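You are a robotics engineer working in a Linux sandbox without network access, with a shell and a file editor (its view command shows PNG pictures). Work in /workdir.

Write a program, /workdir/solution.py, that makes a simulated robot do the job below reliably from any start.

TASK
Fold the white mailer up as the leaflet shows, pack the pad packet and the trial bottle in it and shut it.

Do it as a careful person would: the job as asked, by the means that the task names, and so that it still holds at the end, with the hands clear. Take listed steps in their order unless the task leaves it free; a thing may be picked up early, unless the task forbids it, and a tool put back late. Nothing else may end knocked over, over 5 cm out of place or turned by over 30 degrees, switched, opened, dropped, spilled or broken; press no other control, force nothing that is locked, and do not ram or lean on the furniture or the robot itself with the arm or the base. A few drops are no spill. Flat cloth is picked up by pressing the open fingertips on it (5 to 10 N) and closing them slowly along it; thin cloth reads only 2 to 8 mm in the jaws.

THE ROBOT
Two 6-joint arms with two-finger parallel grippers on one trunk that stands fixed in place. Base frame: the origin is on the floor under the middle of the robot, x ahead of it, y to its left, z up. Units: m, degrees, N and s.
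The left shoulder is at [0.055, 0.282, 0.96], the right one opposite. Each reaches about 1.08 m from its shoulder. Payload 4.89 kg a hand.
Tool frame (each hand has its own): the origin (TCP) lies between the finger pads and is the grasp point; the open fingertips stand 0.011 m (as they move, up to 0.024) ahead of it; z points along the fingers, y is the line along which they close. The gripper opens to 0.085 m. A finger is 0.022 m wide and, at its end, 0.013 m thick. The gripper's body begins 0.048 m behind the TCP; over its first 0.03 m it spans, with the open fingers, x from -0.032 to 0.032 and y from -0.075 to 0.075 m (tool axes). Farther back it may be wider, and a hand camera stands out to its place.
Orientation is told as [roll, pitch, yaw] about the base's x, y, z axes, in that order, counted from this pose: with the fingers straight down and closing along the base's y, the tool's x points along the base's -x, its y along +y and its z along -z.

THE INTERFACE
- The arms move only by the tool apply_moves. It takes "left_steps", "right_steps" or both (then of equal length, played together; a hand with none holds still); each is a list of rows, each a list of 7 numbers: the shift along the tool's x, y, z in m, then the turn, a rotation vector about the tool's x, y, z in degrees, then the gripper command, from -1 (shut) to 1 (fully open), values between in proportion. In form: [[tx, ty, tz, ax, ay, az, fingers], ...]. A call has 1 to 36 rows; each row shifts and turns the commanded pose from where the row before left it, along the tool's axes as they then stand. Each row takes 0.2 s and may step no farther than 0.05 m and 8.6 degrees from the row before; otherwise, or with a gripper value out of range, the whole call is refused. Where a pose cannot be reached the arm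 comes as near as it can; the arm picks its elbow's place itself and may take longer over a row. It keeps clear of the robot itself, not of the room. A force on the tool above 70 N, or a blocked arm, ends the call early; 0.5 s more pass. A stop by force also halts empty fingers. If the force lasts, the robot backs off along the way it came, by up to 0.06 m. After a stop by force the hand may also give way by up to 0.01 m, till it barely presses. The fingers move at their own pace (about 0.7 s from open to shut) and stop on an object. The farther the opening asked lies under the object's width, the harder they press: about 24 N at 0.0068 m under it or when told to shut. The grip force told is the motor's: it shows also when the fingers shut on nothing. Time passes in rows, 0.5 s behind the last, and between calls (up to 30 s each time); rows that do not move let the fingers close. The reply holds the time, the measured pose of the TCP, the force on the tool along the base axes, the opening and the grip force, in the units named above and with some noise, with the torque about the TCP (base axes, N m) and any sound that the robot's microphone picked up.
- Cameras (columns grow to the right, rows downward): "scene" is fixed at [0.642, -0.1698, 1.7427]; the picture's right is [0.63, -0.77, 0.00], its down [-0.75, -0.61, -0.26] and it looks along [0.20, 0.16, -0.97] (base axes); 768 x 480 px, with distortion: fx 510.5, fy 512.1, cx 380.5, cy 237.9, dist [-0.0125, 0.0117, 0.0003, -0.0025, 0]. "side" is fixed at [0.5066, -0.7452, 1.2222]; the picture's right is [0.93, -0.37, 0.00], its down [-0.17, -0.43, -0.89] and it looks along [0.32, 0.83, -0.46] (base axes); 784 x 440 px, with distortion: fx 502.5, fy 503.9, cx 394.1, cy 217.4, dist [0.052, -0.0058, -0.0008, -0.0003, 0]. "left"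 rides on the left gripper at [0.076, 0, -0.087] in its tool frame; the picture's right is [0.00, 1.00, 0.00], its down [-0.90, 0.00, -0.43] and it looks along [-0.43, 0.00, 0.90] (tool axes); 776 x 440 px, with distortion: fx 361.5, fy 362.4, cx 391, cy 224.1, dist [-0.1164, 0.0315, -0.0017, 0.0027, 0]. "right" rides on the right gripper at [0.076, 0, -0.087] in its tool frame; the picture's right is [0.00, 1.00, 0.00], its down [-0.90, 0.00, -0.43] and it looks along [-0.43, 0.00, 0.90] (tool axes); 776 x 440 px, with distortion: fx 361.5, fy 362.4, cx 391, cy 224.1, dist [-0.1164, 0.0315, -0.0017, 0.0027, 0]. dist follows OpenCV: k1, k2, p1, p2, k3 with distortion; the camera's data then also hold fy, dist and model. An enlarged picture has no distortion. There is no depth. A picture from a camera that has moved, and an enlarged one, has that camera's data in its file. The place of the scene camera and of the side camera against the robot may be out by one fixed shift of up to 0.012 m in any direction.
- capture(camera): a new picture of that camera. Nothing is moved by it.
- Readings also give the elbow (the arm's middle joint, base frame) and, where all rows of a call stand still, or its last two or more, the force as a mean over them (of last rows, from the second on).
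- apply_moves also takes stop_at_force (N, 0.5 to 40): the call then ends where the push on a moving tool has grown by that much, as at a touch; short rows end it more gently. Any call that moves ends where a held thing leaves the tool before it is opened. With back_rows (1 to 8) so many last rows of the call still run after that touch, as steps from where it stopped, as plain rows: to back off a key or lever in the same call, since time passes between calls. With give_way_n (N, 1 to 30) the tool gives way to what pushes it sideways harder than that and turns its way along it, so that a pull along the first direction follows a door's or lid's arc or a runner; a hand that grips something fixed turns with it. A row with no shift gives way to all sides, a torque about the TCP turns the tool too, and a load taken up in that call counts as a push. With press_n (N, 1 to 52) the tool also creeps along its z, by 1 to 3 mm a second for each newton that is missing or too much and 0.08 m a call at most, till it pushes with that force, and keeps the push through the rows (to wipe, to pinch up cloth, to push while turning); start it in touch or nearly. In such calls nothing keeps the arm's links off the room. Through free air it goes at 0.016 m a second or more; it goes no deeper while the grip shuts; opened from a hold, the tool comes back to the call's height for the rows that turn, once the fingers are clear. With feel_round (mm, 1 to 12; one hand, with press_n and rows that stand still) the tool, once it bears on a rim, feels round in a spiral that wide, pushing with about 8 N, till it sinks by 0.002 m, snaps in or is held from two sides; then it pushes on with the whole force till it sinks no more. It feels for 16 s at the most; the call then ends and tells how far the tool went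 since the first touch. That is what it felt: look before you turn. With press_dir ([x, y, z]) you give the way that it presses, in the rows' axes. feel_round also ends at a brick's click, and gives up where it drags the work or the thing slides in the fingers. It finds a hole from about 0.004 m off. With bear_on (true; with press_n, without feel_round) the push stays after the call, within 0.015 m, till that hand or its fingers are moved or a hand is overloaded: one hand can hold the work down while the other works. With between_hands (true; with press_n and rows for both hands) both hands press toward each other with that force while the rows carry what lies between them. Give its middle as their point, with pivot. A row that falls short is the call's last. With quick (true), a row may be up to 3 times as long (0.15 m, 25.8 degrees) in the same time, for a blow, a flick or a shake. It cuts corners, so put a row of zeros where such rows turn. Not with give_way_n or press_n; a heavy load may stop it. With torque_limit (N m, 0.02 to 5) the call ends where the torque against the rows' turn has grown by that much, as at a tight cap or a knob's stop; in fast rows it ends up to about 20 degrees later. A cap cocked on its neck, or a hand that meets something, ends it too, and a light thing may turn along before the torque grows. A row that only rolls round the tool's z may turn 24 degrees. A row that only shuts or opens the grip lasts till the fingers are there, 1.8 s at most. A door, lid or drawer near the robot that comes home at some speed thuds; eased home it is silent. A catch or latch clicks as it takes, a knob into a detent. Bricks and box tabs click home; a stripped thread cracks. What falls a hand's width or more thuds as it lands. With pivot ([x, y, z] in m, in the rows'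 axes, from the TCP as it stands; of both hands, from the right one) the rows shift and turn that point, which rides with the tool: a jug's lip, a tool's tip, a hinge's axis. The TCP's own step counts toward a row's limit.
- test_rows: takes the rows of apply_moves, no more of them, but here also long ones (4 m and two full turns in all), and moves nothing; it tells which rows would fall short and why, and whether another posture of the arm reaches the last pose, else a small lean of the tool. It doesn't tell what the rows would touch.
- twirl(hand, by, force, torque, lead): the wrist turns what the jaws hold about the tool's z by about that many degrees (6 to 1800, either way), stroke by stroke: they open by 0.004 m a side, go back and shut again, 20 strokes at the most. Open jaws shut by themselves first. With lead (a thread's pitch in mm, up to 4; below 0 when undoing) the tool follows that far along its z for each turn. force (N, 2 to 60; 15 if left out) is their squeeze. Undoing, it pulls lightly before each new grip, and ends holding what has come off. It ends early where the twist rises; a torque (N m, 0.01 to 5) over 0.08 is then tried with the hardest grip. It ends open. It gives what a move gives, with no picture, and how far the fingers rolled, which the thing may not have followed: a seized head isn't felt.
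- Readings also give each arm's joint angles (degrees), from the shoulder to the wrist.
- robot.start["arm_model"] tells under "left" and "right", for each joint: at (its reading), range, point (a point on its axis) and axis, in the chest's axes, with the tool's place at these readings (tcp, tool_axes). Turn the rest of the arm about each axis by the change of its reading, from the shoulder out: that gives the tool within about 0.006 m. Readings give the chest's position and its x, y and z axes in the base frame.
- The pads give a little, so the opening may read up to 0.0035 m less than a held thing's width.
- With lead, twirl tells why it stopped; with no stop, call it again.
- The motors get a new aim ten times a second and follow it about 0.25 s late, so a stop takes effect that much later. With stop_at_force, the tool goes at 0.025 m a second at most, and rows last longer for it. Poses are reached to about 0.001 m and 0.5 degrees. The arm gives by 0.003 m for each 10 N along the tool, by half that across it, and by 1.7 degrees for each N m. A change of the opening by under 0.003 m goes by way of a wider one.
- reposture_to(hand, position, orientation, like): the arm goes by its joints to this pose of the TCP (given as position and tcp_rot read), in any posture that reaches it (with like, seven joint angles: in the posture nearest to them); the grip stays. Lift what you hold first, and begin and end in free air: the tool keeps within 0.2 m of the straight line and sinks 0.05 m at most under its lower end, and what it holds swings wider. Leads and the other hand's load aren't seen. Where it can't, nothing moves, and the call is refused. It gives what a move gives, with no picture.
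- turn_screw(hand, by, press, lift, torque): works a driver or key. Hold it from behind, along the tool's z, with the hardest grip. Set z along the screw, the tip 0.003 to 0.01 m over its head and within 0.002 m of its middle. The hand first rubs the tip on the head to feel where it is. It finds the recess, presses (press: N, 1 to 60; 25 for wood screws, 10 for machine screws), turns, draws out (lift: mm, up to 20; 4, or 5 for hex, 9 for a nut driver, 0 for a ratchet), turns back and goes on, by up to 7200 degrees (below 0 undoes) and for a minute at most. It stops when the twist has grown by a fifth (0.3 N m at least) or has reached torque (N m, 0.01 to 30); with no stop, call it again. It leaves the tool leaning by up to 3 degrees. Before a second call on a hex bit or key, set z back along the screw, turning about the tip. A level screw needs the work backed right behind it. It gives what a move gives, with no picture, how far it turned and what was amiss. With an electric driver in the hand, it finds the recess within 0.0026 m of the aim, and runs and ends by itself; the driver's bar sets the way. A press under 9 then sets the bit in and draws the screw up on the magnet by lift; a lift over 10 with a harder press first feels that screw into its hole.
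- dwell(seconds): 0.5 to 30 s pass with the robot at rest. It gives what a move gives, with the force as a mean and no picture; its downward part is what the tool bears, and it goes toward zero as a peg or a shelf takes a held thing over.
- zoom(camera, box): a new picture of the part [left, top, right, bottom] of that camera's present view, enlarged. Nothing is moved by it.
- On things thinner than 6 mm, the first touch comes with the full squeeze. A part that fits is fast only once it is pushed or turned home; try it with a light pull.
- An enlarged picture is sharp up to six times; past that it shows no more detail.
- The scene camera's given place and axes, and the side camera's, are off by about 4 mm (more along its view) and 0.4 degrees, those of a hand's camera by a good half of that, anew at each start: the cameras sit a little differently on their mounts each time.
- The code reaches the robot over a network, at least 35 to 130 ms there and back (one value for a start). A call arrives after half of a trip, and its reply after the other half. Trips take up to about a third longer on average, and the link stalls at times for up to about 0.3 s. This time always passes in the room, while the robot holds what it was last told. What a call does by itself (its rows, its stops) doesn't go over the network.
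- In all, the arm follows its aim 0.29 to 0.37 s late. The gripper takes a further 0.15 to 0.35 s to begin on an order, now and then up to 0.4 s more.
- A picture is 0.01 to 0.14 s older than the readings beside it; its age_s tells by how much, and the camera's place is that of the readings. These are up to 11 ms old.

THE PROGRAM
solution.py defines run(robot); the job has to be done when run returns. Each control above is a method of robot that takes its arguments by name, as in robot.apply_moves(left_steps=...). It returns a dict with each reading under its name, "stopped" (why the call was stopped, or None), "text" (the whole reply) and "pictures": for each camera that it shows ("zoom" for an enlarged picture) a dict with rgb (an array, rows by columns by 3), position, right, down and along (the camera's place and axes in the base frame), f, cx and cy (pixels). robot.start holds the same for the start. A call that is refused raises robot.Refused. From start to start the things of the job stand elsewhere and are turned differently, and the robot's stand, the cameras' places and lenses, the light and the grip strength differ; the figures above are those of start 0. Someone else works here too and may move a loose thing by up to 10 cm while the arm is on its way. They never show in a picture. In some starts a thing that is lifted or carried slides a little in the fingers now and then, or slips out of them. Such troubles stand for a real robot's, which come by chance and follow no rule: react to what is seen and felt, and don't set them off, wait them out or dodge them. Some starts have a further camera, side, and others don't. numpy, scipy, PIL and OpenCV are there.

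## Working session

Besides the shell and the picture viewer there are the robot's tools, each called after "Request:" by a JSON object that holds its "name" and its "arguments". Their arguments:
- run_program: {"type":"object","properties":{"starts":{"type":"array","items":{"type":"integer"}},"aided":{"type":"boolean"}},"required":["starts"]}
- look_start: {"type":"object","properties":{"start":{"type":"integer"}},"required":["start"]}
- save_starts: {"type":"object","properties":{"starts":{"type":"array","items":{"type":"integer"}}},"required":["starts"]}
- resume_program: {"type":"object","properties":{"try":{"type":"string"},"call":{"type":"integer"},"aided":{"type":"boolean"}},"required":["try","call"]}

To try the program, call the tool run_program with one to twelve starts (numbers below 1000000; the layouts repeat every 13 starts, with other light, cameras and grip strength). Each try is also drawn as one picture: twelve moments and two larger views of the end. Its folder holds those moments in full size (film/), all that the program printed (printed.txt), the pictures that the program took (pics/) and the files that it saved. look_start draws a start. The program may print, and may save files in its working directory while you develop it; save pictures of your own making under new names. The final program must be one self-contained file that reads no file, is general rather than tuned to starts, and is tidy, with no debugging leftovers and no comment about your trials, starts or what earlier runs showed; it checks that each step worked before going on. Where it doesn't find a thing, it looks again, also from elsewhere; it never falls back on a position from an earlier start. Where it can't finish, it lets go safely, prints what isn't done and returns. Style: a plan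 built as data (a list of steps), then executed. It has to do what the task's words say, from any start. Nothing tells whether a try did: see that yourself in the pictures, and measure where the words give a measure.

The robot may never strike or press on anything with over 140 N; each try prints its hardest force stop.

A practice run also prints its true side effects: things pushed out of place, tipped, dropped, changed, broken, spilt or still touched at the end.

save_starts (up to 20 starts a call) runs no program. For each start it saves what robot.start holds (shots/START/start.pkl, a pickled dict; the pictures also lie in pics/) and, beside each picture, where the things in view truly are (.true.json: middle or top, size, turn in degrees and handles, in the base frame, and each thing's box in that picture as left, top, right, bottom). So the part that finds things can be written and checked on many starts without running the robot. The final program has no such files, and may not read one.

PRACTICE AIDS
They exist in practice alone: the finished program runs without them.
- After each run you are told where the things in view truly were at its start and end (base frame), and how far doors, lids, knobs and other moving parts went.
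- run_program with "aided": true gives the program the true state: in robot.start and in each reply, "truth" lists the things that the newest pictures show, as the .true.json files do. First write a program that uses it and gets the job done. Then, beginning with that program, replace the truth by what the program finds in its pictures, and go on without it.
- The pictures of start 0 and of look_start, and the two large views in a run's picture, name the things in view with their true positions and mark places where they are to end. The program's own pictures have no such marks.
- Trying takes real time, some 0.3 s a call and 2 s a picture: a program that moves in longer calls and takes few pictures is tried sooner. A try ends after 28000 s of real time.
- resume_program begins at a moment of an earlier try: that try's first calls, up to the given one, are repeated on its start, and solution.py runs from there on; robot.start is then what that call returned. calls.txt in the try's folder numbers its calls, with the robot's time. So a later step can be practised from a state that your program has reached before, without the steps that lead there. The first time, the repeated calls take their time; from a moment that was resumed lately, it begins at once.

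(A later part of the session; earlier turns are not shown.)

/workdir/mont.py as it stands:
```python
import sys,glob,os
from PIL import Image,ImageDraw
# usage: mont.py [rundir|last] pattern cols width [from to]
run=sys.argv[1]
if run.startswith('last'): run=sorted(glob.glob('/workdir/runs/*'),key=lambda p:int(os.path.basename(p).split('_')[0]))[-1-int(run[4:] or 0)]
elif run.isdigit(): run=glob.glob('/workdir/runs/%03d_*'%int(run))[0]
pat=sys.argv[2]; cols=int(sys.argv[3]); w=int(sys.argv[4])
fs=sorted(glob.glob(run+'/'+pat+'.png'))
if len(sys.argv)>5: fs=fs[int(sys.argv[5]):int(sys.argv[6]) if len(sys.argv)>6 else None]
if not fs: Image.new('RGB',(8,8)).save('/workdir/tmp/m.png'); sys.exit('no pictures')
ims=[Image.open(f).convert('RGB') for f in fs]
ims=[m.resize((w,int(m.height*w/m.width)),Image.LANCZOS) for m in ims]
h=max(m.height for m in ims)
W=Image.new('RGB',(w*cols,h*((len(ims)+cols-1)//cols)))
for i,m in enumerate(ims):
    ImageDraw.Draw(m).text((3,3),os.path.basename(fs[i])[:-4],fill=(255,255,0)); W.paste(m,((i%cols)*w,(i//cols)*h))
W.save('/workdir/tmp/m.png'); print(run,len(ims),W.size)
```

Request:
{"name": "run_program", "arguments": {"starts": [1,5,2,12], "aided": true}}

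```text
start 1: the program ran to its end; ended at 16 s after 14 calls; force stops 0; side effects: none; picture: runs/056_start1/film.png
truly, at the start (base frame, m): white mailer middle [0.768, -0.103, 0.741], turned -130.0 degrees; pad packet middle [0.708, 0.136, 0.749], turned 163.0 degrees; white mailer inside top [0.771, -0.106, 0.742], turned -130.0 degrees; trial bottle middle [0.752, -0.415, 0.75], turned -88.0 degrees; white mailer right inner wall middle [0.648, -0.246, 0.741], turned to 0.0 degrees (shut 90.0, open 0.0); white mailer right wall top middle [0.67, -0.22, 0.741], turned to 0.0 degrees (shut 90.0, open 0.0); white mailer left front ear middle [0.772, 0.033, 0.741], turned to -0.0 degrees (shut 90.0, open 0.0); white mailer front wall middle [0.702, -0.049, 0.741], turned to 0.0 degrees (shut 90.0, open 0.0); white mailer right outer wall middle [0.692, -0.194, 0.741], turned to -0.0 degrees (shut 90.0, open 0.0); white mailer right back ear middle [0.763, -0.239, 0.741], turned to 0.0 degrees (shut 90.0, open 0.0); white mailer right lid wing middle [0.833, -0.291, 0.741], turned to 0.0 degrees (shut 90.0, open 0.0); white mailer right front ear middle [0.635, -0.131, 0.741], turned to -0.0 degrees (shut 90.0, open 0.0); white mailer left outer wall middle [0.844, -0.013, 0.741], turned to -0.0 degrees (shut 90.0, open 0.0); white mailer left wall top middle [0.866, 0.013, 0.741], turned to 0.0 degrees (shut 90.0, open 0.0); white mailer left inner wall middle [0.887, 0.039, 0.741], turned to 0.0 degrees (shut 90.0, open 0.0); white mailer back wall middle [0.833, -0.158, 0.741], turned to -0.0 degrees (shut 90.0, open 0.0)
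truly, at the end (base frame, m): white mailer middle [0.768, -0.103, 0.741], turned -130.0 degrees; pad packet middle [0.708, 0.136, 0.749], turned 163.0 degrees; white mailer inside top [0.771, -0.106, 0.742], turned -130.0 degrees; trial bottle middle [0.752, -0.415, 0.75], turned -88.0 degrees; white mailer front wall middle [0.702, -0.049, 0.741], turned to 0.0 degrees (shut 90.0, open 0.0); white mailer right front ear middle [0.635, -0.131, 0.741], turned to -0.0 degrees (shut 90.0, open 0.0); white mailer right outer wall middle [0.692, -0.194, 0.741], turned to -0.0 degrees (shut 90.0, open 0.0); white mailer right wall top middle [0.67, -0.22, 0.741], turned to 0.0 degrees (shut 90.0, open 0.0); white mailer left front ear middle [0.772, 0.033, 0.741], turned to -0.0 degrees (shut 90.0, open 0.0); white mailer right inner wall middle [0.648, -0.246, 0.741], turned to 0.0 degrees (shut 90.0, open 0.0); white mailer back wall middle [0.833, -0.158, 0.741], turned to -0.0 degrees (shut 90.0, open 0.0); white mailer right back ear middle [0.763, -0.239, 0.741], turned to 0.0 degrees (shut 90.0, open 0.0); white mailer left outer wall middle [0.844, -0.013, 0.741], turned to -0.0 degrees (shut 90.0, open 0.0); white mailer left wall top middle [0.866, 0.013, 0.741], turned to 0.0 degrees (shut 90.0, open 0.0); white mailer left back ear middle [0.901, -0.075, 0.741], turned to 0.0 degrees (shut 90.0, open 0.0); white mailer left inner wall middle [0.887, 0.039, 0.741], turned to 0.0 degrees (shut 90.0, open 0.0)
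truly, parts that move: white mailer right inner wall turns from 90 (shut) to 0 (open) degrees: 0 at the start, 0 to 0 on the way, 0 at the end; white mailer right wall top turns from 90 (shut) to 0 (open) degrees: 0 at the start, 0 to 0 on the way, 0 at the end; white mailer left front ear turns from 90 (shut) to 0 (open) degrees: -0 at the start, -0 to -0 on the way, -0 at the end; white mailer front wall turns from 90 (shut) to 0 (open) degrees: 0 at the start, 0 to 0 on the way, 0 at the end; white mailer right outer wall turns from 90 (shut) to 0 (open) degrees: -0 at the start, -0 to -0 on the way, -0 at the end; white mailer right back ear turns from 90 (shut) to 0 (open) degrees: 0 at the start, 0 to 0 on the way, 0 at the end; white mailer right lid wing turns from 90 (shut) to 0 (open) degrees: 0 at the start, 0 to 0 on the way, 0 at the end; white mailer right front ear turns from 90 (shut) to 0 (open) degrees: -0 at the start, -0 to -0 on the way, -0 at the end
== 0 find the blank and the table's edge  call 1 t=1.2 real=2 drift [0. 0. 0.] [0.  0.  0.1] w 85.5 85.6
   fit #5 q=0.00 [  0.   0. 740.   0.] {} err [-768.  103.  130.] tilt 0 | 
   fit #5 q=0.80 [ 764.4 -103.4  740.  -130. ] {} err [ 2.6 -2.5 -0. ] tilt 0 | 
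== 1 calibrate the cameras  call 6 t=9.8 real=22 drift [ 0.7 -0.1 -0.8] [-1.   0.  -1.6] w 85.5 85.6
   fit #10 q=0.84 [ 765.  -105.2  740.  -129.9] {} err [ 3.6 -0.9  0.1] tilt 0 | 
    left hand out of reach, approached as far as the arm can row 8 (row 8: the arm would meet the other arm; short by 0.004 m and 0.0 degrees)
FAILED Trouble('a pose is out of reach') [('calibrate', 'self.feel_table()'), ('feel_table', 'arms.move("left", touch.raised(60), touch.raised(12))'), ('move', 'return self.together({hand: poses}, **options)')]

start 5: the program ran to its end; ended at 566 s after 300 calls; force stops 0; side effects: mailer lid is still touched; mailer right dust is still touched; mailer left dust is still touched; picture: runs/056_start5/film.png
truly, at the start (base frame, m): white mailer middle [0.802, -0.09, 0.741], turned 42.0 degrees; pad packet middle [0.775, 0.238, 0.749], turned -36.0 degrees; white mailer inside top [0.799, -0.087, 0.742], turned 42.0 degrees; trial bottle middle [0.985, -0.239, 0.75], turned -35.0 degrees; white mailer tuck flap middle [0.635, 0.098, 0.741], turned to -0.0 degrees (shut 90.0, open 0.0); white mailer right lid wing middle [0.764, 0.105, 0.741], turned to 0.0 degrees (shut 90.0, open 0.0); white mailer lid middle [0.689, 0.037, 0.741], turned to -0.0 degrees (shut 90.0, open 0.0); white mailer left inner wall middle [0.663, -0.213, 0.741], turned to -0.0 degrees (shut 90.0, open 0.0); white mailer left wall top middle [0.688, -0.191, 0.741], turned to -0.0 degrees (shut 90.0, open 0.0); white mailer left front ear middle [0.778, -0.223, 0.741], turned to -0.0 degrees (shut 90.0, open 0.0); white mailer right back ear middle [0.826, 0.044, 0.741], turned to 0.0 degrees (shut 90.0, open 0.0); white mailer left outer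 wall middle [0.714, -0.168, 0.741], turned to -0.0 degrees (shut 90.0, open 0.0); white mailer left lid wing middle [0.613, -0.03, 0.741], turned to 0.0 degrees (shut 90.0, open 0.0); white mailer back wall middle [0.745, -0.026, 0.741], turned to -0.0 degrees (shut 90.0, open 0.0); white mailer left back ear middle [0.666, -0.098, 0.741], turned to 0.0 degrees (shut 90.0, open 0.0)
truly, at the end (base frame, m): white mailer middle [0.71, -0.041, 0.741], turned -81.0 degrees; pad packet middle [0.71, -0.006, 0.751], turned 9.0 degrees; white mailer inside top [0.714, -0.04, 0.742], turned -81.0 degrees; trial bottle middle [0.719, -0.083, 0.752], turned 5.0 degrees; white mailer right lid wing middle [0.75, -0.089, 0.853], turned to 172.0 degrees (shut 90.0, open 0.0); white mailer left lid wing middle [0.712, 0.048, 0.846], turned to 64.2 degrees (shut 90.0, open 0.0); white mailer left wall top middle [0.698, 0.042, 0.805], turned to 97.4 degrees (shut 90.0, open 0.0); white mailer right wall top middle [0.723, -0.124, 0.805], turned to 88.1 degrees (shut 90.0, open 0.0); white mailer left back ear middle [0.728, 0.046, 0.772], turned to 89.5 degrees (shut 90.0, open 0.0); white mailer lid middle [0.745, -0.036, 0.854], turned to 23.2 degrees (shut 90.0, open 0.0); white mailer left outer wall middle [0.697, 0.044, 0.773], turned to 89.5 degrees (shut 90.0, open 0.0); white mailer left inner wall middle [0.698, 0.04, 0.773], turned to 83.0 degrees (shut 90.0, open 0.0); white mailer right back ear middle [0.753, -0.119, 0.772], turned to 89.5 degrees (shut 90.0, open 0.0); white mailer left front ear middle [0.667, 0.037, 0.772], turned to 89.4 degrees (shut 90.0, open 0.0); white mailer right inner wall middle [0.722, -0.121, 0.774], turned to 91.4 degrees (shut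 90.0, open 0.0); white mailer right outer wall middle [0.723, -0.126, 0.773], turned to 89.6 degrees (shut 90.0, open 0.0)
truly, parts that move: white mailer tuck flap turns from 90 (shut) to 0 (open) degrees: -0 at the start, -0 to 0.4 on the way, 0.4 at the end; white mailer right lid wing turns from 90 (shut) to 0 (open) degrees: 0 at the start, 0 to 172 on the way, 172 at the end; white mailer lid turns from 90 (shut) to 0 (open) degrees: -0 at the start, -0.7 to 23.3 on the way, 23.2 at the end; white mailer left inner wall turns from 90 (shut) to 0 (open) degrees: -0 at the start, -0 to 105.3 on the way, 83 at the end; white mailer left wall top turns from 90 (shut) to 0 (open) degrees: -0 at the start, -0.1 to 103.7 on the way, 97.4 at the end; white mailer left front ear turns from 90 (shut) to 0 (open) degrees: -0 at the start, -0 to 152.6 on the way, 89.4 at the end; white mailer right back ear turns from 90 (shut) to 0 (open) degrees: 0 at the start, -3.3 to 155.5 on the way, 89.5 at the end; white mailer left outer wall turns from 90 (shut) to 0 (open) degrees: -0 at the start, -0.5 to 90.4 on the way, 89.5 at the end
ilt 0 | Bw=88 Fw=88 LBe=90 LFe=90 Liw=91 Low=90 Lwt=88 RBe=90 RFe=90 Riw=92 Row=90 Rwt=88
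   fit #272 q=0.58 [738.9 -25.  740.  -89.1] {'back wall': 89} err [ 1.  -0.1 -0.1] tilt 0 | Bw=88 Fw=88 LBe=90 LFe=90 Liw=91 Low=90 Lwt=88 RBe=90 RFe=90 Riw=92 Row=90 Rwt=88
   fit #272 q=0.58 [739.  -25.  740.  -89.1] {'back wall': 89} err [ 1.  -0.1 -0.1] tilt 0 | Bw=88 Fw=88 LBe=90 LFe=90 Liw=91 Low=90 Lwt=88 RBe=90 RFe=90 Riw=92 Row=90 Rwt=88
   detail 0.142 right
   detail 0.163 left
== 18 steady the box  call 273 t=504.8 real=1038 drift [ 0.9 -1.  -0.6] [-0.7 -0.1 -0.2] w 85.4 85.4
   fit #277 q=0.58 [739.  -25.1 740.  -89.1] {'back wall': 89} err [ 1.1 -0.  -0.1] tilt 0 | Bw=88 Fw=88 LBe=90 LFe=90 Liw=91 Low=90 Lwt=88 RBe=90 RFe=90 Riw=92 Row=90 Rwt=88
   fit #277 q=0.59 [739.1 -25.1 740.  -89.1] {'back wall': 89} err [ 1.1  0.1 -0.1] tilt 0 | Bw=88 Fw=88 LBe=90 LFe=90 Liw=91 Low=90 Lwt=88 RBe=90 RFe=90 Riw=92 Row=90 Rwt=88
   fit #277 q=0.59 [739.1 -25.1 740.  -89.1] {'back wall': 89} err [ 1.1  0.1 -0.1] tilt 0 | Bw=88 Fw=88 LBe=90 LFe=90 Liw=91 Low=90 Lwt=88 RBe=90 RFe=90 Riw=92 Row=90 Rwt=88
   fit #277 q=0.59 [739.1 -25.1 740.  -89.1] {'back wall': 89} err [ 1.1  0.1 -0.1] tilt 0 | Bw=88 Fw=88 LBe=90 LFe=90 Liw=91 Low=90 Lwt=88 RBe=90 RFe=90 Riw=92 Row=90 Rwt=88
== 19 take hold of the lid  call 281 t=518.3 real=1062 drift [ 1.2 -0.2 -0.1] [-1.1 -0.3 -0.5] w 6.7 85.4
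   fit #284 q=0.50 [738.9 -27.9 740.  -88.7] {'back wall': 89} err [ 0.9 -1.1  0.3] tilt 0 | Bw=88 Fw=88 LBe=90 LFe=90 Liw=92 Low=90 Lwt=88 RBe=90 RFe=90 Riw=92 Row=90 Rwt=88
   fit #284 q=0.50 [738.9 -27.9 740.  -88.7] {'back wall': 89} err [ 0.9 -1.1  0.3] tilt 0 | Bw=88 Fw=88 LBe=90 LFe=90 Liw=92 Low=90 Lwt=88 RBe=90 RFe=90 Riw=92 Row=90 Rwt=88
   fit #284 q=0.50 [738.9 -27.9 740.  -88.7] {'back wall': 89} err [ 0.9 -1.1  0.3] tilt 0 | Bw=88 Fw=88 LBe=90 LFe=90 Liw=92 Low=90 Lwt=88 RBe=90 RFe=90 Riw=92 Row=90 Rwt=88
== 20 tuck the wings in  call 294 t=552.5 real=1150 drift [ 1.4  0.2 -0.9] [1.2 0.4 0.1] w 29.9 5.7
   force 296 [-4.8 23.4  1.2] [  4.5 -22.6   0.9]
   force 297 [ 2.6 10.   8.6] [ 9.3 -6.9 23. ]
FAILED Trouble('the lid has slipped out of the fingers') [('tuck_wings', 'self.swing_lid(lid.angle, LID_HALFWAY, lambda lid: lid.wing_pose("left'), ('swing_lid', 'require(3 < self.arms.width("right") < 8, "the lid has slipped out of '), ('require', 'raise Trouble(complaint)')]
Bw=88 Fw=88 LBe=90 LFe=89 Liw=83 Llidwg=64 Low=90 Lwt=97 lid=23 RBe=90 RFe=90 Riw=91 Rlidwg=172 Row=90 Rwt=88

start 2: the program ran to its end; ended at 609 s after 311 calls; force stops 0; side effects: none; picture: runs/056_start2/film.png
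truly, at the start (base frame, m): white mailer middle [0.828, -0.017, 0.741], turned 51.0 degrees; pad packet middle [0.726, 0.37, 0.749], turned -160.0 degrees; white mailer inside top [0.825, -0.014, 0.742], turned 51.0 degrees; trial bottle middle [0.856, -0.351, 0.75], turned 33.0 degrees; white mailer left inner wall middle [0.711, -0.161, 0.741], turned to 0.0 degrees (shut 90.0, open 0.0); white mailer tuck flap middle [0.633, 0.141, 0.741], turned to -0.0 degrees (shut 90.0, open 0.0); white mailer left wall top middle [0.732, -0.135, 0.741], turned to 0.0 degrees (shut 90.0, open 0.0); white mailer left outer wall middle [0.754, -0.108, 0.741], turned to -0.0 degrees (shut 90.0, open 0.0); white mailer right lid wing middle [0.759, 0.17, 0.741], turned to 0.0 degrees (shut 90.0, open 0.0); white mailer left front ear middle [0.826, -0.153, 0.741], turned to -0.0 degrees (shut 90.0, open 0.0); white mailer lid middle [0.696, 0.09, 0.741], turned to -0.0 degrees (shut 90.0, open 0.0); white mailer left back ear middle [0.695, -0.047, 0.741], turned to 0.0 degrees (shut 90.0, open 0.0); white mailer left lid wing middle [0.631, 0.012, 0.741], turned to 0.0 degrees (shut 90.0, open 0.0)
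truly, at the end (base frame, m): white mailer middle [0.677, -0.011, 0.741], turned -92.0 degrees; pad packet middle [0.681, 0.023, 0.751], turned 178.0 degrees; white mailer inside top [0.681, -0.011, 0.742], turned -92.0 degrees; trial bottle middle [0.679, -0.049, 0.752], turned -1.0 degrees
truly, parts that move: white mailer left inner wall turns from 90 (shut) to 0 (open) degrees: 0 at the start, 0 to 104.8 on the way, 90.6 at the end; white mailer tuck flap turns from 90 (shut) to 0 (open) degrees: -0 at the start, -0 to 121.5 on the way, 88.6 at the end; white mailer left wall top turns from 90 (shut) to 0 (open) degrees: 0 at the start, 0 to 103.7 on the way, 89.2 at the end; white mailer left outer wall turns from 90 (shut) to 0 (open) degrees: -0 at the start, -0 to 90.4 on the way, 89.6 at the end; white mailer right lid wing turns from 90 (shut) to 0 (open) degrees: 0 at the start, 0 to 172 on the way, 103.2 at the end; white mailer left front ear turns from 90 (shut) to 0 (open) degrees: -0 at the start, -0 to 162.5 on the way, 89.5 at the end; white mailer lid turns from 90 (shut) to 0 (open) degrees: -0 at the start, -0.9 to 92.4 on the way, 91 at the end; white mailer left back ear turns from 90 (shut) to 0 (open) degrees: 0 at the start, 0 to 158.8 on the way, 89.5 at the end
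=1206 drift [-0.1 -1.2  0.3] [ 0.7 -0.4  1.2] w 60.5 5.4
   share 0.00 left flap
== 22 press the lid shut  call 284 t=557.7 real=1249 drift [ 0.4 -1.3  0.3] [-0.1  0.1  1.8] w 60.0 5.4
   fit #295 q=0.49 [677.5  -0.2 740.  -91. ] {} err [-9.8  0.3 -0. ] tilt 0 | Bw=90 Fw=88 LBe=90 LFe=90 Liw=91 Llidwg=89 Low=90 Lwt=89 lid=62 RBe=90 RFe=90 Riw=92 Rlidwg=103 Row=90 Rwt=88 tuck=104
   fit #295 q=0.51 [677.5  -0.6 740.  -91. ] {} err [-9.4  0.3 -0. ] tilt 0 | Bw=90 Fw=88 LBe=90 LFe=90 Liw=91 Llidwg=89 Low=90 Lwt=89 lid=62 RBe=90 RFe=90 Riw=92 Rlidwg=103 Row=90 Rwt=88 tuck=104
   fit #295 q=0.51 [677.5  -0.6 740.  -91. ] {} err [-9.4  0.3 -0. ] tilt 0 | Bw=90 Fw=88 LBe=90 LFe=90 Liw=91 Llidwg=89 Low=90 Lwt=89 lid=62 RBe=90 RFe=90 Riw=92 Rlidwg=103 Row=90 Rwt=88 tuck=104
   fit #295 q=0.51 [677.5  -0.6 740.  -91. ] {} err [-9.4  0.3 -0. ] tilt 0 | Bw=90 Fw=88 LBe=90 LFe=90 Liw=91 Llidwg=89 Low=90 Lwt=89 lid=62 RBe=90 RFe=90 Riw=92 Rlidwg=103 Row=90 Rwt=88 tuck=104
   share 0.07 left lid
   share 0.00 left flap
   share 0.00 left left wing
   share 0.00 right lid
   share 0.00 right flap
   share 0.00 right right wing
== 23 square the box up  call 296 t=583.4 real=1295 drift [ 0.9 -0.3  0.8] [0.4 0.5 0.5] w 85.3 85.1
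   fit #306 q=0.54 [675.8  -0.1 740.  -91.9] {} err [-10.8  -1.5   0.1] tilt 0 | Bw=90 Fw=88 LBe=90 LFe=90 Liw=91 Llidwg=89 Low=90 Lwt=89 lid=62 RBe=90 RFe=90 Riw=92 Rlidwg=103 Row=90 Rwt=88 tuck=104
   fit #306 q=0.54 [675.8  -0.2 740.  -91.9] {} err [-10.8  -1.5   0.1] tilt 0 | Bw=90 Fw=88 LBe=90 LFe=90 Liw=91 Llidwg=89 Low=90 Lwt=89 lid=62 RBe=90 RFe=90 Riw=92 Rlidwg=103 Row=90 Rwt=88 tuck=104
   fit #306 q=0.54 [675.8  -0.1 740.  -91.9] {} err [-10.8  -1.5   0.1] tilt 0 | Bw=90 Fw=88 LBe=90 LFe=90 Liw=91 Llidwg=89 Low=90 Lwt=89 lid=62 RBe=90 RFe=90 Riw=92 Rlidwg=103 Row=90 Rwt=88 tuck=104
   fit #306 q=0.54 [675.8  -0.2 740.  -91.9] {} err [-10.8  -1.5   0.1] tilt 0 | Bw=90 Fw=88 LBe=90 LFe=90 Liw=91 Llidwg=89 Low=90 Lwt=89 lid=62 RBe=90 RFe=90 Riw=92 Rlidwg=103 Row=90 Rwt=88 tuck=104
   share 0.09 left lid
   share 0.00 left flap
   share 0.00 left left wing
   share 0.00 right lid
   share 0.00 right flap
   share 0.00 right right wing
== 24 take the hands away  call 307 t=605.7 real=1333 drift [ 1.7 -0.8  0.6] [0.8 0.4 1.4] w 84.8 85.2
END Bw=90 Fw=88 LBe=90 LFe=90 Liw=91 Llidwg=89 Low=90 Lwt=89 lid=62 RBe=90 RFe=90 Riw=92 Rlidwg=103 Row=90 Rwt=88 tuck=104 {'pad packet': array([-23.3,   4.4,  11. ]), 'trial bottle': array([48.7,  4.8, 12. ])}

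start 12: the program ran to its end; ended at 616 s after 329 calls; force stops 0; side effects: none; picture: runs/056_start12/film.png
truly, at the start (base frame, m): white mailer middle [0.801, -0.044, 0.741], turned -2.0 degrees; pad packet middle [0.707, 0.445, 0.749], turned 67.0 degrees; white mailer inside top [0.801, -0.04, 0.742], turned -2.0 degrees; trial bottle middle [0.753, -0.217, 0.75], turned -82.0 degrees; white mailer tuck flap middle [0.811, 0.207, 0.741], turned to -0.0 degrees (shut 90.0, open 0.0); white mailer left lid wing middle [0.707, 0.131, 0.741], turned to 0.0 degrees (shut 90.0, open 0.0); white mailer left front ear middle [0.691, -0.123, 0.741], turned to -0.0 degrees (shut 90.0, open 0.0); white mailer left inner wall middle [0.615, -0.036, 0.741], turned to -0.0 degrees (shut 90.0, open 0.0); white mailer lid middle [0.808, 0.126, 0.741], turned to -0.0 degrees (shut 90.0, open 0.0); white mailer left wall top middle [0.649, -0.038, 0.741], turned to -0.0 degrees (shut 90.0, open 0.0); white mailer left outer wall middle [0.683, -0.039, 0.741], turned to -0.0 degrees (shut 90.0, open 0.0); white mailer left back ear middle [0.698, 0.044, 0.741], turned to 0.0 degrees (shut 90.0, open 0.0); white mailer back wall middle [0.804, 0.041, 0.741], turned to -0.0 degrees (shut 90.0, open 0.0); white mailer right lid wing middle [0.909, 0.122, 0.741], turned to 0.0 degrees (shut 90.0, open 0.0); white mailer front wall middle [0.797, -0.129, 0.741], turned to 0.0 degrees (shut 90.0, open 0.0); white mailer right back ear middle [0.911, 0.035, 0.741], turned to 0.0 degrees (shut 90.0, open 0.0)
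truly, at the end (base frame, m): white mailer middle [0.681, 0.006, 0.741], turned -90.0 degrees; pad packet middle [0.681, 0.044, 0.751], turned 1.0 degrees; white mailer inside top [0.685, 0.006, 0.742], turned -90.0 degrees; trial bottle middle [0.685, -0.033, 0.752], turned 179.0 degrees
truly, parts that move: white mailer tuck flap turns from 90 (shut) to 0 (open) degrees: -0 at the start, -0 to 123.1 on the way, 88.6 at the end; white mailer left lid wing turns from 90 (shut) to 0 (open) degrees: 0 at the start, 0 to 104.3 on the way, 88.6 at the end; white mailer left front ear turns from 90 (shut) to 0 (open) degrees: -0 at the start, -0 to 163.5 on the way, 89.5 at the end; white mailer left inner wall turns from 90 (shut) to 0 (open) degrees: -0 at the start, -0 to 106.2 on the way, 91 at the end; white mailer lid turns from 90 (shut) to 0 (open) degrees: -0 at the start, -0.7 to 92.4 on the way, 91 at the end; white mailer left wall top turns from 90 (shut) to 0 (open) degrees: -0 at the start, -0 to 103.3 on the way, 88.8 at the end; white mailer left outer wall turns from 90 (shut) to 0 (open) degrees: -0 at the start, -0 to 90.4 on the way, 89.6 at the end; white mailer left back ear turns from 90 (shut) to 0 (open) degrees: 0 at the start, 0 to 159.3 on the way, 89.5 at the end
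': 90} err [-0.1 -0.8 -0.5] tilt 0 | Bw=89 Fw=90 LBe=90 LFe=90 Liw=91 Low=90 Lwt=89 RBe=90 RFe=90 Riw=91 Row=90 Rwt=89
   stop 260 stopped in row 15 (right hand): the force on the tool changed by as much as was asked; the commanded pose now 
   fit #266 q=0.77 [684.3   5.1 740.3 -89.4] {'back wall': 90} err [-0.1 -0.7 -0.4] tilt 0 | Bw=89 Fw=90 LBe=90 LFe=90 Liw=91 Low=90 Lwt=89 RBe=90 RFe=90 Riw=91 Row=90 Rwt=89
   detail 0.137 right
   detail 0.175 left
== 18 steady the box  call 267 t=489.6 real=1042 drift [-0.1  1.4  0.7] [ 0.5 -0.9  0. ] w 84.8 85.3
   fit #271 q=0.79 [684.3   5.1 740.3 -89.4] {'back wall': 90} err [-0.1 -0.7 -0.4] tilt 0 | Bw=89 Fw=90 LBe=90 LFe=90 Liw=91 Low=90 Lwt=89 RBe=90 RFe=90 Riw=91 Row=90 Rwt=89
== 19 take hold of the lid  call 275 t=501.5 real=1062 drift [0.1 0.5 0.9] [ 0.1 -0.6  0.5] w 6.8 85.3
   fit #278 q=0.68 [683.7   4.4 740.3 -89.2] {'back wall': 90} err [-0.4 -1.3 -0.2] tilt 0 | Bw=89 Fw=90 LBe=90 LFe=90 Liw=91 Low=90 Lwt=89 RBe=90 RFe=90 Riw=91 Row=90 Rwt=89
== 20 tuck the wings in  call 288 t=529.4 real=1134 drift [-0.2  0.5  1.1] [ 0.1 -0.   0.6] w 29.4 5.6
   share 0.00 left left wing
== 21 tuck the flap in  call 295 t=552.0 real=1187 drift [-1.4 -0.1  0.9] [ 0.4 -1.9  1.5] w 60.0 5.6
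   share 0.00 left flap
== 22 press the lid shut  call 302 t=569.9 real=1232 drift [-0.3  0.5  0.9] [ 0.1 -1.5  1.7] w 60.2 5.6
   fit #313 q=0.80 [681.5   5.9 740.3 -89.8] {} err [ 0.1 -0.5  0.2] tilt 0 | Bw=90 Fw=89 LBe=90 LFe=90 Liw=91 Llidwg=89 Low=90 Lwt=89 lid=62 RBe=90 RFe=90 Riw=90 Rlidwg=103 Row=90 Rwt=89 tuck=105
   share 0.00 left lid
   share 0.00 left flap
   share 0.00 left left wing
   share 0.00 right lid
   share 0.00 right flap
   share 0.00 right right wing
== 23 square the box up  call 314 t=593.1 real=1270 drift [-1.   1.1 -0.4] [ 0.1 -0.5  0.6] w 85.3 85.5
   fit #324 q=0.79 [679.    5.9 740.3 -90. ] {} err [ 0.1 -2.  -0. ] tilt 0 | Bw=90 Fw=89 LBe=90 LFe=90 Liw=91 Llidwg=89 Low=90 Lwt=89 lid=62 RBe=90 RFe=90 Riw=90 Rlidwg=103 Row=90 Rwt=89 tuck=105
   share 0.00 left lid
   share 0.00 left flap
   share 0.00 left left wing
   share 0.00 right lid
   share 0.00 right flap
   share 0.00 right right wing
== 24 take the hands away  call 325 t=612.4 real=1299 drift [0.5 0.8 0.8] [ 0.7 -0.7  1.8] w 84.8 85.1
END Bw=90 Fw=89 LBe=90 LFe=90 Liw=91 Llidwg=89 Low=90 Lwt=89 lid=62 RBe=90 RFe=90 Riw=90 Rlidwg=103 Row=90 Rwt=89 tuck=105 {'pad packet': array([-38.1,   2. ,  10.7]), 'trial bottle': array([38.9,  6. , 11.7])}
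```

```bash
cd /workdir; cat > lg.sh <<'E'
#!/bin/sh
# lg.sh rundir [from-pattern]: compact log
awk '/^   fit #/{k=$2; if(k==last) next; last=k} {print}' runs/$1/printed.txt | sed -n "/${2:-== 0}/,\$p" | sed 's/stopped in row/row/; s/the force on the tool changed.*/touch/; s/; the commanded.*//; s/LBe=90 LFe=90 Liw=9[12] Low=90 Lwt=8[89]/Lok/; s/Riw=9[12] Row=90 Rwt=8[89]/Rok/; s/ drift.* w / w /; s/back wall/B/' | cut -c1-${3:-170}
E
chmod +x lg.sh; ./lg.sh 056_start5; python3 mont.py last1 'pics/*' 3 640 -9 >/dev/null; ls runs | tail -4
```

```text
== 0 find the blank and the table's edge  call 1 t=1.1 real=1 w 85.0 85.4
   fit #5 q=0.00 [  0.   0. 740.   0.] {} err [-802.   90.  -42.] tilt 0 | 
== 1 calibrate the cameras  call 6 t=8.6 real=18 w 85.0 85.4
   fit #10 q=0.57 [800.5 -89.3 739.9  41.6] {} err [-0.7  1.6 -0.4] tilt 0 | 
   fit #14 q=0.62 [800.3 -89.4 739.9  41.6] {} err [-0.9  1.6 -0.4] tilt 0 | 
   fit #27 q=0.86 [801.  -89.7 740.   41.7] {} err [-0.5  0.9 -0.3] tilt 0 | 
== 2 put the pad packet out of the way  call 28 t=42.0 real=78 w 85.2 85.4
   saw scene trial bottle [ 983.4 -238.5] [-1.6 -0.5] 0.3
   saw scene pad packet [774.8 236.7] [ 0.6 -1.2] 0.5
   saw left pad packet [775.  237.8] [ 0.1 -0.2] 0.5
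   saw scene trial bottle [ 983.4 -238.5] [-1.6 -0.5] 0.3
   saw scene pad packet [766.7 377.8] [-1.3 -1.2] 0.0
== 3 put the trial bottle out of the way  call 47 t=68.6 real=113 w 85.5 85.4
   saw scene trial bottle [ 983.5 -238.4] [-1.6 -0.4] 0.5
   saw scene pad packet [766.7 377.8] [-1.3 -1.2] 0.0
   saw right trial bottle [ 983.8 -238.1] [-1.5 -0. ] 0.0
   saw scene trial bottle [ 907.7 -381.8] [-0.3  0.2] 0.0
   saw scene pad packet [766.7 377.8] [-1.3 -1.2] 0.0
== 4 lay the blank ready and grasp its front wall  call 66 t=95.2 real=149 w 85.5 85.3
   fit #70 q=0.89 [800.9 -89.7 740.   41.7] {} err [-0.6  1.  -0.3] tilt 0 | 
   force 72 [-2.3  3.   7.7] [-4.4 -1.8 15.9]
   force 73 [-3.1  1.4  8.9] [ 6.6 -3.5 14.4]
   fit #78 q=0.07 [790.9 -89.7 740.   40.7] {} err [ 29.6 -80.4  63.7] tilt 0 | 
   force 80 [-3.5  2.7  8.6] [-4.1 -1.4 14.2]
   force 81 [-3.4  2.4  9.7] [ 5.4 -2.3 13.9]
   fit #86 q=0.03 [717.1 -45.6 740.  -23.4] {} err [ 27.4 -22.6  51.6] tilt 0 | 
   force 88 [-2.6  2.1 10.6] [-2.   0.4 14.9]
   fit #94 q=0.11 [694.8  -6.  740.  -77.2] {} err [  0.5 -11.6  11.8] tilt 0 | 
== 5 raise the front and Bs  call 98 t=142.3 real=240 w 85.2 2.1
   fit #114 q=0.64 [706.8  -3.2 740.  -89.2] {'B': 66} err [ 1.2 -0.2 -0.2] tilt 1 | Bw=68 Fw=89
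== 6 fold the left back ear in  call 115 t=203.5 real=361 w 85.3 2.1
   fit #122 q=0.66 [706.1  -2.9 740.  -89. ] {'B': 78} err [0.9 0.1 0. ] tilt 1 | Bw=79 Fw=89 LBe=84
   share 0.00 left left back ear
== 7 fold the left front ear in  call 123 t=222.1 real=407 w 85.1 2.1
   fit #129 q=0.59 [706.2 -22.5 740.  -89.2] {'B': 75} err [ 1.5 -0.8 -0.2] tilt 2 | Bw=76 Fw=89 LBe=83 LFe=79 Row=2
   share 0.00 left left front ear
== 8 draw the box to the table's edge  call 130 t=239.4 real=447 w 85.3 2.1
== 9 fold and lock the left side wall  call 132 t=243.0 real=454 w 85.3 2.1
   fit #135 q=0.63 [653.7 -22.5 740.  -89.1] {'B': 75} err [ 1.5 -0.3 -0.1] tilt 2 | Bw=76 Fw=89 LBe=83 LFe=79 Row=2
   heard 152 click, click
   fit #159 q=0.54 [654.6 -22.8 740.  -89.2] {'B': 85} err [-0.2 -0.4 -0.2] tilt 2 | Bw=86 Fw=88 LBe=83 LFe=90 Liw=92 Low=90 Lwt=88
   share 0.00 left left outer wall
== 10 change hands  call 160 t=301.4 real=610 w 85.2 2.1
   fit #169 q=0.61 [654.5 -22.5 740.  -89.1] {'B': 85} err [ 0.5 -0.5 -0.1] tilt 2 | Bw=86 Fw=88 Lok
== 11 fold the right back ear in  call 170 t=315.2 real=642 w 2.0 85.3
   fit #177 q=0.61 [653.8 -22.4 740.  -89. ] {'B': 85} err [ 0.4 -0.2 -0. ] tilt 2 | Bw=86 Fw=88 Lok RBe=81
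   share 0.00 right right back ear
== 12 fold the right front ear in  call 178 t=333.5 real=690 w 2.0 84.7
   fit #184 q=0.58 [653.9 -22.7 740.  -89.1] {'B': 85} err [ 0.7 -0.1 -0.1] tilt 2 | Bw=86 Fw=88 Lok RBe=81 RFe=88
   share 0.00 right right front ear
== 13 fold and lock the right side wall  call 185 t=350.7 real=736 w 2.0 85.3
   fit #188 q=0.58 [653.9 -22.6 740.  -89.1] {'B': 85} err [ 0.6 -0.1 -0.1] tilt 2 | Bw=86 Fw=88 Lok RBe=81 RFe=88
   heard 205 click, click
   fit #212 q=0.39 [654.  -23.1 740.  -89.5] {'B': 88} err [ 2.1 -0.  -0.5] tilt 1 | Bw=88 Fw=88 Lok RBe=81 RFe=90 Riw=92 Rwt=88
   share 0.00 right right outer wall
== 14 slide the box onto the table  call 213 t=411.1 real=882 w 2.0 85.3
== 15 let go of the box  call 215 t=415.7 real=893 w 2.0 85.3
== 16 pack the pad packet  call 219 t=421.6 real=900 w 30.0 85.3
   fit #223 q=0.61 [737.7 -23.3 740.  -89.8] {'B': 89} err [ 1.3 -0.3  0.2] tilt 0 | Bw=88 Fw=88 Lok RBe=90 RFe=90 Rok
   detail 0.023 right
   detail 0.036 left
   saw scene trial bottle [ 907.7 -381.8] [-0.3  0.2] 0.0
   saw scene pad packet [766.7 377.8] [-1.3 -1.2] 0.0
   saw left pad packet [767.2 378.8] [-0.8 -0.2] 0.0
   fit #237 q=0.57 [740.6 -22.4 740.  -90.2] {'B': 90} err [ 0.4  2.6 -0.2] tilt 0 | Bw=88 Fw=88 Lok RBe=90 RFe=90 Rok
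   stop 239 row 15 (left hand): touch
   fit #245 q=0.59 [737.7 -23.4 740.  -89.8] {'B': 89} err [ 1.4 -0.3  0.2] tilt 0 | Bw=88 Fw=88 Lok RBe=90 RFe=90 Rok
   detail 0.022 right
   detail 0.164 left
== 17 pack the trial bottle  call 246 t=463.2 real=968 w 85.4 85.3
   fit #250 q=0.59 [737.4 -23.5 740.  -89.8] {'B': 89} err [ 1.5 -0.6  0.2] tilt 0 | Bw=88 Fw=88 Lok RBe=90 RFe=90 Rok
   detail 0.024 right
   detail 0.165 left
   saw scene trial bottle [ 907.5 -381.8] [-0.5  0.2] 0.0
   saw right trial bottle [ 907.9 -382.2] [-0.1 -0.2] 0.0
   fit #264 q=0.61 [739.3 -24.2 740.  -89.8] {'B': 89} err [2.2 1.3 0.2] tilt 0 | Bw=88 Fw=88 Lok RBe=90 RFe=90 Rok
   stop 266 row 15 (right hand): touch
   fit #272 q=0.58 [738.9 -25.  740.  -89.1] {'B': 89} err [ 1.  -0.1 -0.1] tilt 0 | Bw=88 Fw=88 Lok RBe=90 RFe=90 Rok
   detail 0.142 right
   detail 0.163 left
== 18 steady the box  call 273 t=504.8 real=1038 w 85.4 85.4
   fit #277 q=0.58 [739.  -25.1 740.  -89.1] {'B': 89} err [ 1.1 -0.  -0.1] tilt 0 | Bw=88 Fw=88 Lok RBe=90 RFe=90 Rok
== 19 take hold of the lid  call 281 t=518.3 real=1062 w 6.7 85.4
   fit #284 q=0.50 [738.9 -27.9 740.  -88.7] {'B': 89} err [ 0.9 -1.1  0.3] tilt 0 | Bw=88 Fw=88 Lok RBe=90 RFe=90 Rok
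== 20 tuck the wings in  call 294 t=552.5 real=1150 w 29.9 5.7
   force 296 [-4.8 23.4  1.2] [  4.5 -22.6   0.9]
   force 297 [ 2.6 10.   8.6] [ 9.3 -6.9 23. ]
FAILED Trouble('the lid has slipped out of the fingers') [('tuck_wings', 'self.swing_lid(lid.angle, LID_HALFWAY, lambda lid: lid.wing_pose("left'), ('swing_lid', 'require
Bw=88 Fw=88 LBe=90 LFe=89 Liw=83 Llidwg=64 Low=90 Lwt=97 lid=23 RBe=90 RFe=90 Riw=91 Rlidwg=172 Row=90 Rwt=88
056_start1
056_start12
056_start2
056_start5
```

```bash
cd /workdir; ./lg.sh 056_start2 '== 4' 140; ./lg.sh 056_start12 '== 4' 140 | grep -v "^   saw\|share\|detail" | head -50
```

```text
== 4 lay the blank ready and grasp its front wall  call 34 t=48.9 real=90 w 85.2 85.1
   fit #38 q=0.84 [827.  -15.5 740.   50.9] {} err [ 0.5  1.7 -0.1] tilt 0 | 
   force 41 [-3.3  4.2 13. ] [ 1.1 -5.2  9.6]
   fit #46 q=0.08 [830.2 -16.7 740.   51. ] {} err [ 87.3 -11.9  51. ] tilt 0 | 
   fit #54 q=0.06 [762.7 -73.8 740.    0.2] {} err [ 55.7 -11.   48.2] tilt 0 | 
   fit #62 q=0.08 [706.9 -66.1 740.  -48.5] {} err [69.7 -3.  35.5] tilt 0 | 
   fit #70 q=0.84 [656.8  -1.6 740.  -89.3] {} err [-1.4 -1.2 -0.3] tilt 0 | 
== 5 raise the front and Bs  call 74 t=106.5 real=208 w 85.2 2.2
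   force 77 [0.7 1.  9.7] [ 2.   0.6 15.8]
   force 81 [-0.3  0.6  0.1] [-0.6 -0.2 16.6]
   fit #90 q=0.58 [656.4   0.1 740.  -89.3] {'B': 67} err [-1.1 -0.6 -0.3] tilt 0 | Bw=68 Fw=90
== 6 fold the left back ear in  call 91 t=168.2 real=339 w 85.3 2.2
   fit #98 q=0.57 [656.2   0.5 740.  -89.3] {'B': 79} err [-1.5 -0.8 -0.3] tilt 0 | Bw=79 Fw=89 LBe=85
   share 0.00 left left back ear
== 7 fold the left front ear in  call 99 t=189.2 real=390 w 84.8 2.2
   fit #105 q=0.54 [656.4   0.6 740.  -89.3] {'B': 79} err [-1.6 -0.6 -0.3] tilt 1 | Bw=79 Fw=89 LBe=85 LFe=84
   share 0.00 left left front ear
== 8 draw the box to the table's edge  call 106 t=207.3 real=441 w 85.2 2.2
== 9 fold and lock the left side wall  call 108 t=210.9 real=450 w 85.2 2.2
   fit #111 q=0.49 [604.4   0.4 740.  -89.3] {'B': 78} err [-1.4 -0.6 -0.3] tilt 1 | Bw=79 Fw=89 LBe=85 LFe=84
   heard 128 click, click
   fit #135 q=0.31 [603.8  -0.7 740.  -89.6] {'B': 89} err [-0.3 -0.2 -0.6] tilt 0 | Bw=89 Fw=89 LBe=85 LFe=90 Liw=92 Lwt=89
   share 0.00 left left outer wall
== 10 change hands  call 136 t=270.8 real=615 w 85.3 2.2
   fit #145 q=0.54 [603.2   0.6 740.  -89.8] {'B': 90} err [-0.6  0.2 -0.8] tilt 0 | Bw=89 Fw=90 Lok
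== 11 fold the right back ear in  call 146 t=286.3 real=654 w 1.9 84.8
   fit #153 q=0.54 [603.1  -0.1 740.  -89.8] {'B': 89} err [-0.9 -0.9 -0.8] tilt 0 | Bw=89 Fw=90 Lok RBe=84
   share 0.00 right right back ear
== 12 fold the right front ear in  call 154 t=305.3 real=710 w 1.9 85.3
   fit #160 q=0.54 [603.1   0.1 740.  -89.8] {'B': 89} err [-1.1 -0.9 -0.8] tilt 0 | Bw=89 Fw=90 Lok RBe=84 RFe=84
   share 0.00 right right front ear
== 13 fold and lock the right side wall  call 161 t=322.9 real=756 w 1.9 84.9
   fit #164 q=0.55 [603.1   0.  740.  -89.7] {'B': 89} err [-1.  -0.9 -0.7] tilt 0 | Bw=89 Fw=90 Lok RBe=84 RFe=84
   heard 181 click, click
   fit #188 q=0.42 [603.9   0.5 740.  -89.7] {'B': 90} err [-0.5 -0.1 -0.7] tilt 1 | Bw=90 Fw=89 LBe=90 LFe=90 Liw=90 Low=90 Lwt=89 RBe=84 R
   share 0.00 right right outer wall
== 14 slide the box onto the table  call 189 t=378.9 real=903 w 1.9 85.1
== 15 let go of the box  call 191 t=383.5 real=911 w 1.9 85.1
== 16 pack the pad packet  call 195 t=389.3 real=916 w 30.0 85.1
   fit #199 q=0.57 [686.4   1.1 740.  -89.4] {'B': 90} err [-1.1 -1.6 -0.4] tilt 0 | Bw=90 Fw=89 LBe=90 LFe=90 Liw=90 Low=90 Lwt=89 RBe=84 R
   detail 0.023 right
   detail 0.025 left
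   saw scene trial bottle [ 855.9 -348.5] [1.3 2.1] 0.7
   saw scene pad packet [726.  370.7] [-0.2 -0.6] -0.0
   saw left pad packet [725.6 370.8] [ 0.1 -0.8] -0.0
   fit #213 q=0.70 [686.3   0.4 740.  -89.7] {'B': 90} err [-0.5 -1.7 -0.7] tilt 0 | Bw=90 Fw=89 LBe=90 LFe=90 Liw=90 Low=90 Lwt=89 RBe=84 R
   stop 215 row 15 (left hand): touch
   fit #221 q=0.58 [686.6   1.1 740.  -89.5] {'B': 90} err [-1.2 -1.4 -0.5] tilt 0 | Bw=90 Fw=89 LBe=90 LFe=90 Liw=90 Low=90 Lwt=89 RBe=84 R
   detail 0.025 right
   detail 0.146 left
== 17 pack the trial bottle  call 222 t=431.6 real=984 w 84.9 85.1
   fit #226 q=0.58 [686.5   1.3 740.  -89.5] {'B': 90} err [-1.3 -1.4 -0.5] tilt 0 | Bw=90 Fw=89 LBe=90 LFe=90 Liw=90 Low=90 Lwt=89 RBe=84 R
   detail 0.025 right
   detail 0.152 left
   saw scene trial bottle [ 856.  -348.4] [1.4 2.1] 0.7
   saw right trial bottle [ 854.9 -349.8] [-0.2  1.6] -0.3
   fit #240 q=0.62 [686.8   0.4 740.  -89.3] {'B': 90} err [-0.5 -1.2 -0.3] tilt 0 | Bw=90 Fw=89 LBe=90 LFe=90 Liw=90 Low=90 Lwt=89 RBe=90 R
   stop 242 row 15 (right hand): touch
   fit #248 q=0.56 [686.    1.4 740.  -89.6] {'B': 90} err [-1.4 -1.  -0.6] tilt 0 | Bw=90 Fw=89 LBe=90 LFe=90 Liw=90 Low=90 Lwt=89 RBe=90 R
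   detail 0.143 right
   detail 0.145 left
== 18 steady the box  call 249 t=473.1 real=1052 w 84.9 85.2
   fit #253 q=0.56 [686.3   1.5 740.  -89.6] {'B': 90} err [-1.5 -0.7 -0.6] tilt 0 | Bw=90 Fw=89 LBe=90 LFe=90 Liw=90 Low=90 Lwt=89 RBe=90 R
== 19 take hold of the lid  call 257 t=487.6 real=1077 w 6.6 85.2
   fit #260 q=0.58 [685.1   1.5 740.  -89.9] {'B': 90} err [-0.5 -1.9  0.1] tilt 0 | Bw=90 Fw=89 Lok RBe=90 RFe=90 Rok
== 20 tuck the wings in  call 270 t=517.9 real=1157 w 30.2 5.4
   share 0.00 left left wing
== 21 tuck the flap in  call 277 t=540.4 real=1206 w 60.5 5.4
   share 0.00 left flap
== 22 press the lid shut  call 284 t=557.7 real=1249 w 60.0 5.4
   fit #295 q=0.49 [677.5  -0.2 740.  -91. ] {} err [-9.8  0.3 -0. ] tilt 0 | Bw=90 Fw=88 LBe=90 LFe=90 Liw=91 Llidwg=89 Low=90 Lwt=89 lid=6
   share 0.07 left lid
   share 0.00 left flap
   share 0.00 left left wing
   share 0.00 right lid
   share 0.00 right flap
   share 0.00 right right wing
== 23 square the box up  call 296 t=583.4 real=1295 w 85.3 85.1
   fit #306 q=0.54 [675.8  -0.1 740.  -91.9] {} err [-10.8  -1.5   0.1] tilt 0 | Bw=90 Fw=88 LBe=90 LFe=90 Liw=91 Llidwg=89 Low=90 Lwt=89 li
   share 0.09 left lid
   share 0.00 left flap
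   share 0.00 left left wing
   share 0.00 right lid
   share 0.00 right flap
   share 0.00 right right wing
== 24 take the hands away  call 307 t=605.7 real=1333 w 84.8 85.2
END Bw=90 Fw=88 LBe=90 LFe=90 Liw=91 Llidwg=89 Low=90 Lwt=89 lid=62 RBe=90 RFe=90 Riw=92 Rlidwg=103 Row=90 Rwt=88 tuck=104 {'pad packet': ar
== 4 lay the blank ready and grasp its front wall  call 57 t=92.9 real=143 w 84.7 85.3
   fit #61 q=0.90 [799.2 -43.7 740.3  -2.5] {} err [-1.8  0.3 -0.5] tilt 0 | 
   fit #69 q=0.03 [804.2 -46.1 740.3  -1.2] {} err [119.2   1.4  59.8] tilt 0 | 
   fit #77 q=0.07 [681.4 -40.6 740.3 -59.6] {} err [39.8  1.4 26.4] tilt 0 | 
   fit #85 q=0.90 [654.9  -1.6 740.3 -89.5] {} err [-0.4 -1.1 -0.5] tilt 0 | 
== 5 raise the front and Bs  call 89 t=137.5 real=231 w 84.7 1.9
   force 92 [1.6 0.2 8.8] [ 1.6  2.2 13.9]
   force 93 [-0.5  0.3 -0.3] [ 2.6  2.1 15. ]
   force 96 [-1.1  0.7 -0.8] [ 0.1  0.  14.9]
   fit #107 q=0.77 [653.9  -0.8 740.3 -89.6] {'B': 67} err [-1.2 -1.1  0.4] tilt 1 | Bw=68 Fw=89
== 6 fold the left back ear in  call 108 t=201.2 real=356 w 85.1 1.9
   fit #115 q=0.78 [654.3  -0.2 740.3 -89.6] {'B': 79} err [-0.8 -0.7  0.4] tilt 1 | Bw=79 Fw=89 LBe=82
== 7 fold the left front ear in  call 116 t=219.8 real=403 w 84.8 1.9
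   fit #122 q=0.75 [654.   -0.1 740.3 -89.6] {'B': 79} err [-0.9 -1.   0.4] tilt 1 | Bw=79 Fw=89 LBe=82 LFe=85
== 8 draw the box to the table's edge  call 123 t=236.4 real=444 w 85.2 1.9
== 9 fold and lock the left side wall  call 125 t=240.1 real=451 w 85.2 1.9
   fit #128 q=0.76 [601.7  -1.  740.3 -89.7] {'B': 79} err [-1.  -0.3  0.3] tilt 1 | Bw=79 Fw=89 LBe=82 LFe=85
   heard 145 click, click
   fit #152 q=0.66 [602.8   0.6 740.3 -89.7] {'B': 86} err [-1.6 -0.2 -0.7] tilt 1 | Bw=86 Fw=89 LBe=82 LFe=90 Liw=92 Lwt=89
== 10 change hands  call 153 t=297.7 real=613 w 84.9 1.9
   fit #162 q=0.64 [600.6   1.7 740.3 -89.9] {'B': 88} err [-1.7 -0.4  0.1] tilt 1 | Bw=86 Fw=90 LBe=89 LFe=90 Liw=91 Low=90 Lwt=89
== 11 fold the right back ear in  call 163 t=311.8 real=644 w 2.2 85.3
   fit #170 q=0.64 [600.5   1.2 740.3 -89.9] {'B': 88} err [-1.2 -0.5  0.1] tilt 1 | Bw=86 Fw=91 LBe=89 LFe=90 Liw=91 Low=90 Lwt=89 RBe=84
== 12 fold the right front ear in  call 171 t=330.3 real=696 w 2.2 85.2
   fit #177 q=0.62 [600.5   1.3 740.3 -89.9] {'B': 88} err [-1.3 -0.5  0.1] tilt 1 | Bw=86 Fw=91 LBe=89 LFe=90 Liw=91 Low=90 Lwt=89 RBe=83 R
== 13 fold and lock the right side wall  call 178 t=346.7 real=739 w 2.2 85.5
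   fit #181 q=0.63 [600.5   1.3 740.3 -89.9] {'B': 88} err [-1.3 -0.5  0.1] tilt 1 | Bw=86 Fw=91 LBe=89 LFe=90 Liw=91 Low=90 Lwt=89 RBe=83 R
   stop 194 row 3 (right hand): the held thing left the tool
   heard 199 click, click
   fit #206 q=0.65 [602.4   2.4 740.3 -89.3] {'B': 91} err [-0.4 -0.6 -0.3] tilt 0 | Bw=89 Fw=90 Lok RBe=83 RFe=90 Riw=91 Rwt=90
== 14 slide the box onto the table  call 207 t=404.4 real=901 w 2.2 85.5
== 15 let go of the box  call 209 t=409.1 real=914 w 2.2 85.5
== 16 pack the pad packet  call 213 t=415.6 real=921 w 30.1 85.5
   fit #217 q=0.80 [684.    5.1 740.3 -89.5] {'B': 90} err [-0.1 -1.  -0.5] tilt 0 | Bw=89 Fw=90 Lok RBe=90 RFe=90 Rok
   fit #231 q=0.84 [683.9   5.1 740.3 -89.4] {'B': 90} err [-0.1 -1.1 -0.4] tilt 0 | Bw=89 Fw=90 Lok RBe=90 RFe=90 Rok
   stop 233 row 15 (left hand): touch
   fit #239 q=0.80 [683.9   5.1 740.3 -89.5] {'B': 90} err [-0.1 -1.1 -0.5] tilt 0 | Bw=89 Fw=90 Lok RBe=90 RFe=90 Rok
== 17 pack the trial bottle  call 240 t=453.8 real=981 w 84.8 85.5
   fit #244 q=0.80 [684.    5.2 740.3 -89.5] {'B': 90} err [-0.2 -1.  -0.5] tilt 0 | Bw=89 Fw=90 Lok RBe=90 RFe=90 Rok
   fit #258 q=0.85 [684.2   5.1 740.3 -89.5] {'B': 90} err [-0.1 -0.8 -0.5] tilt 0 | Bw=89 Fw=90 Lok RBe=90 RFe=90 Rok
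   stop 260 row 15 (right hand): touch
   fit #266 q=0.77 [684.3   5.1 740.3 -89.4] {'B': 90} err [-0.1 -0.7 -0.4] tilt 0 | Bw=89 Fw=90 Lok RBe=90 RFe=90 Rok
== 18 steady the box  call 267 t=489.6 real=1042 w 84.8 85.3
   fit #271 q=0.79 [684.3   5.1 740.3 -89.4] {'B': 90} err [-0.1 -0.7 -0.4] tilt 0 | Bw=89 Fw=90 Lok RBe=90 RFe=90 Rok
== 19 take hold of the lid  call 275 t=501.5 real=1062 w 6.8 85.3
   fit #278 q=0.68 [683.7   4.4 740.3 -89.2] {'B': 90} err [-0.4 -1.3 -0.2] tilt 0 | Bw=89 Fw=90 Lok RBe=90 RFe=90 Rok
== 20 tuck the wings in  call 288 t=529.4 real=1134 w 29.4 5.6
== 21 tuck the flap in  call 295 t=552.0 real=1187 w 60.0 5.6
== 22 press the lid shut  call 302 t=569.9 real=1232 w 60.2 5.6
   fit #313 q=0.80 [681.5   5.9 740.3 -89.8] {} err [ 0.1 -0.5  0.2] tilt 0 | Bw=90 Fw=89 LBe=90 LFe=90 Liw=91 Llidwg=89 Low=90 Lwt=89 lid=6
```

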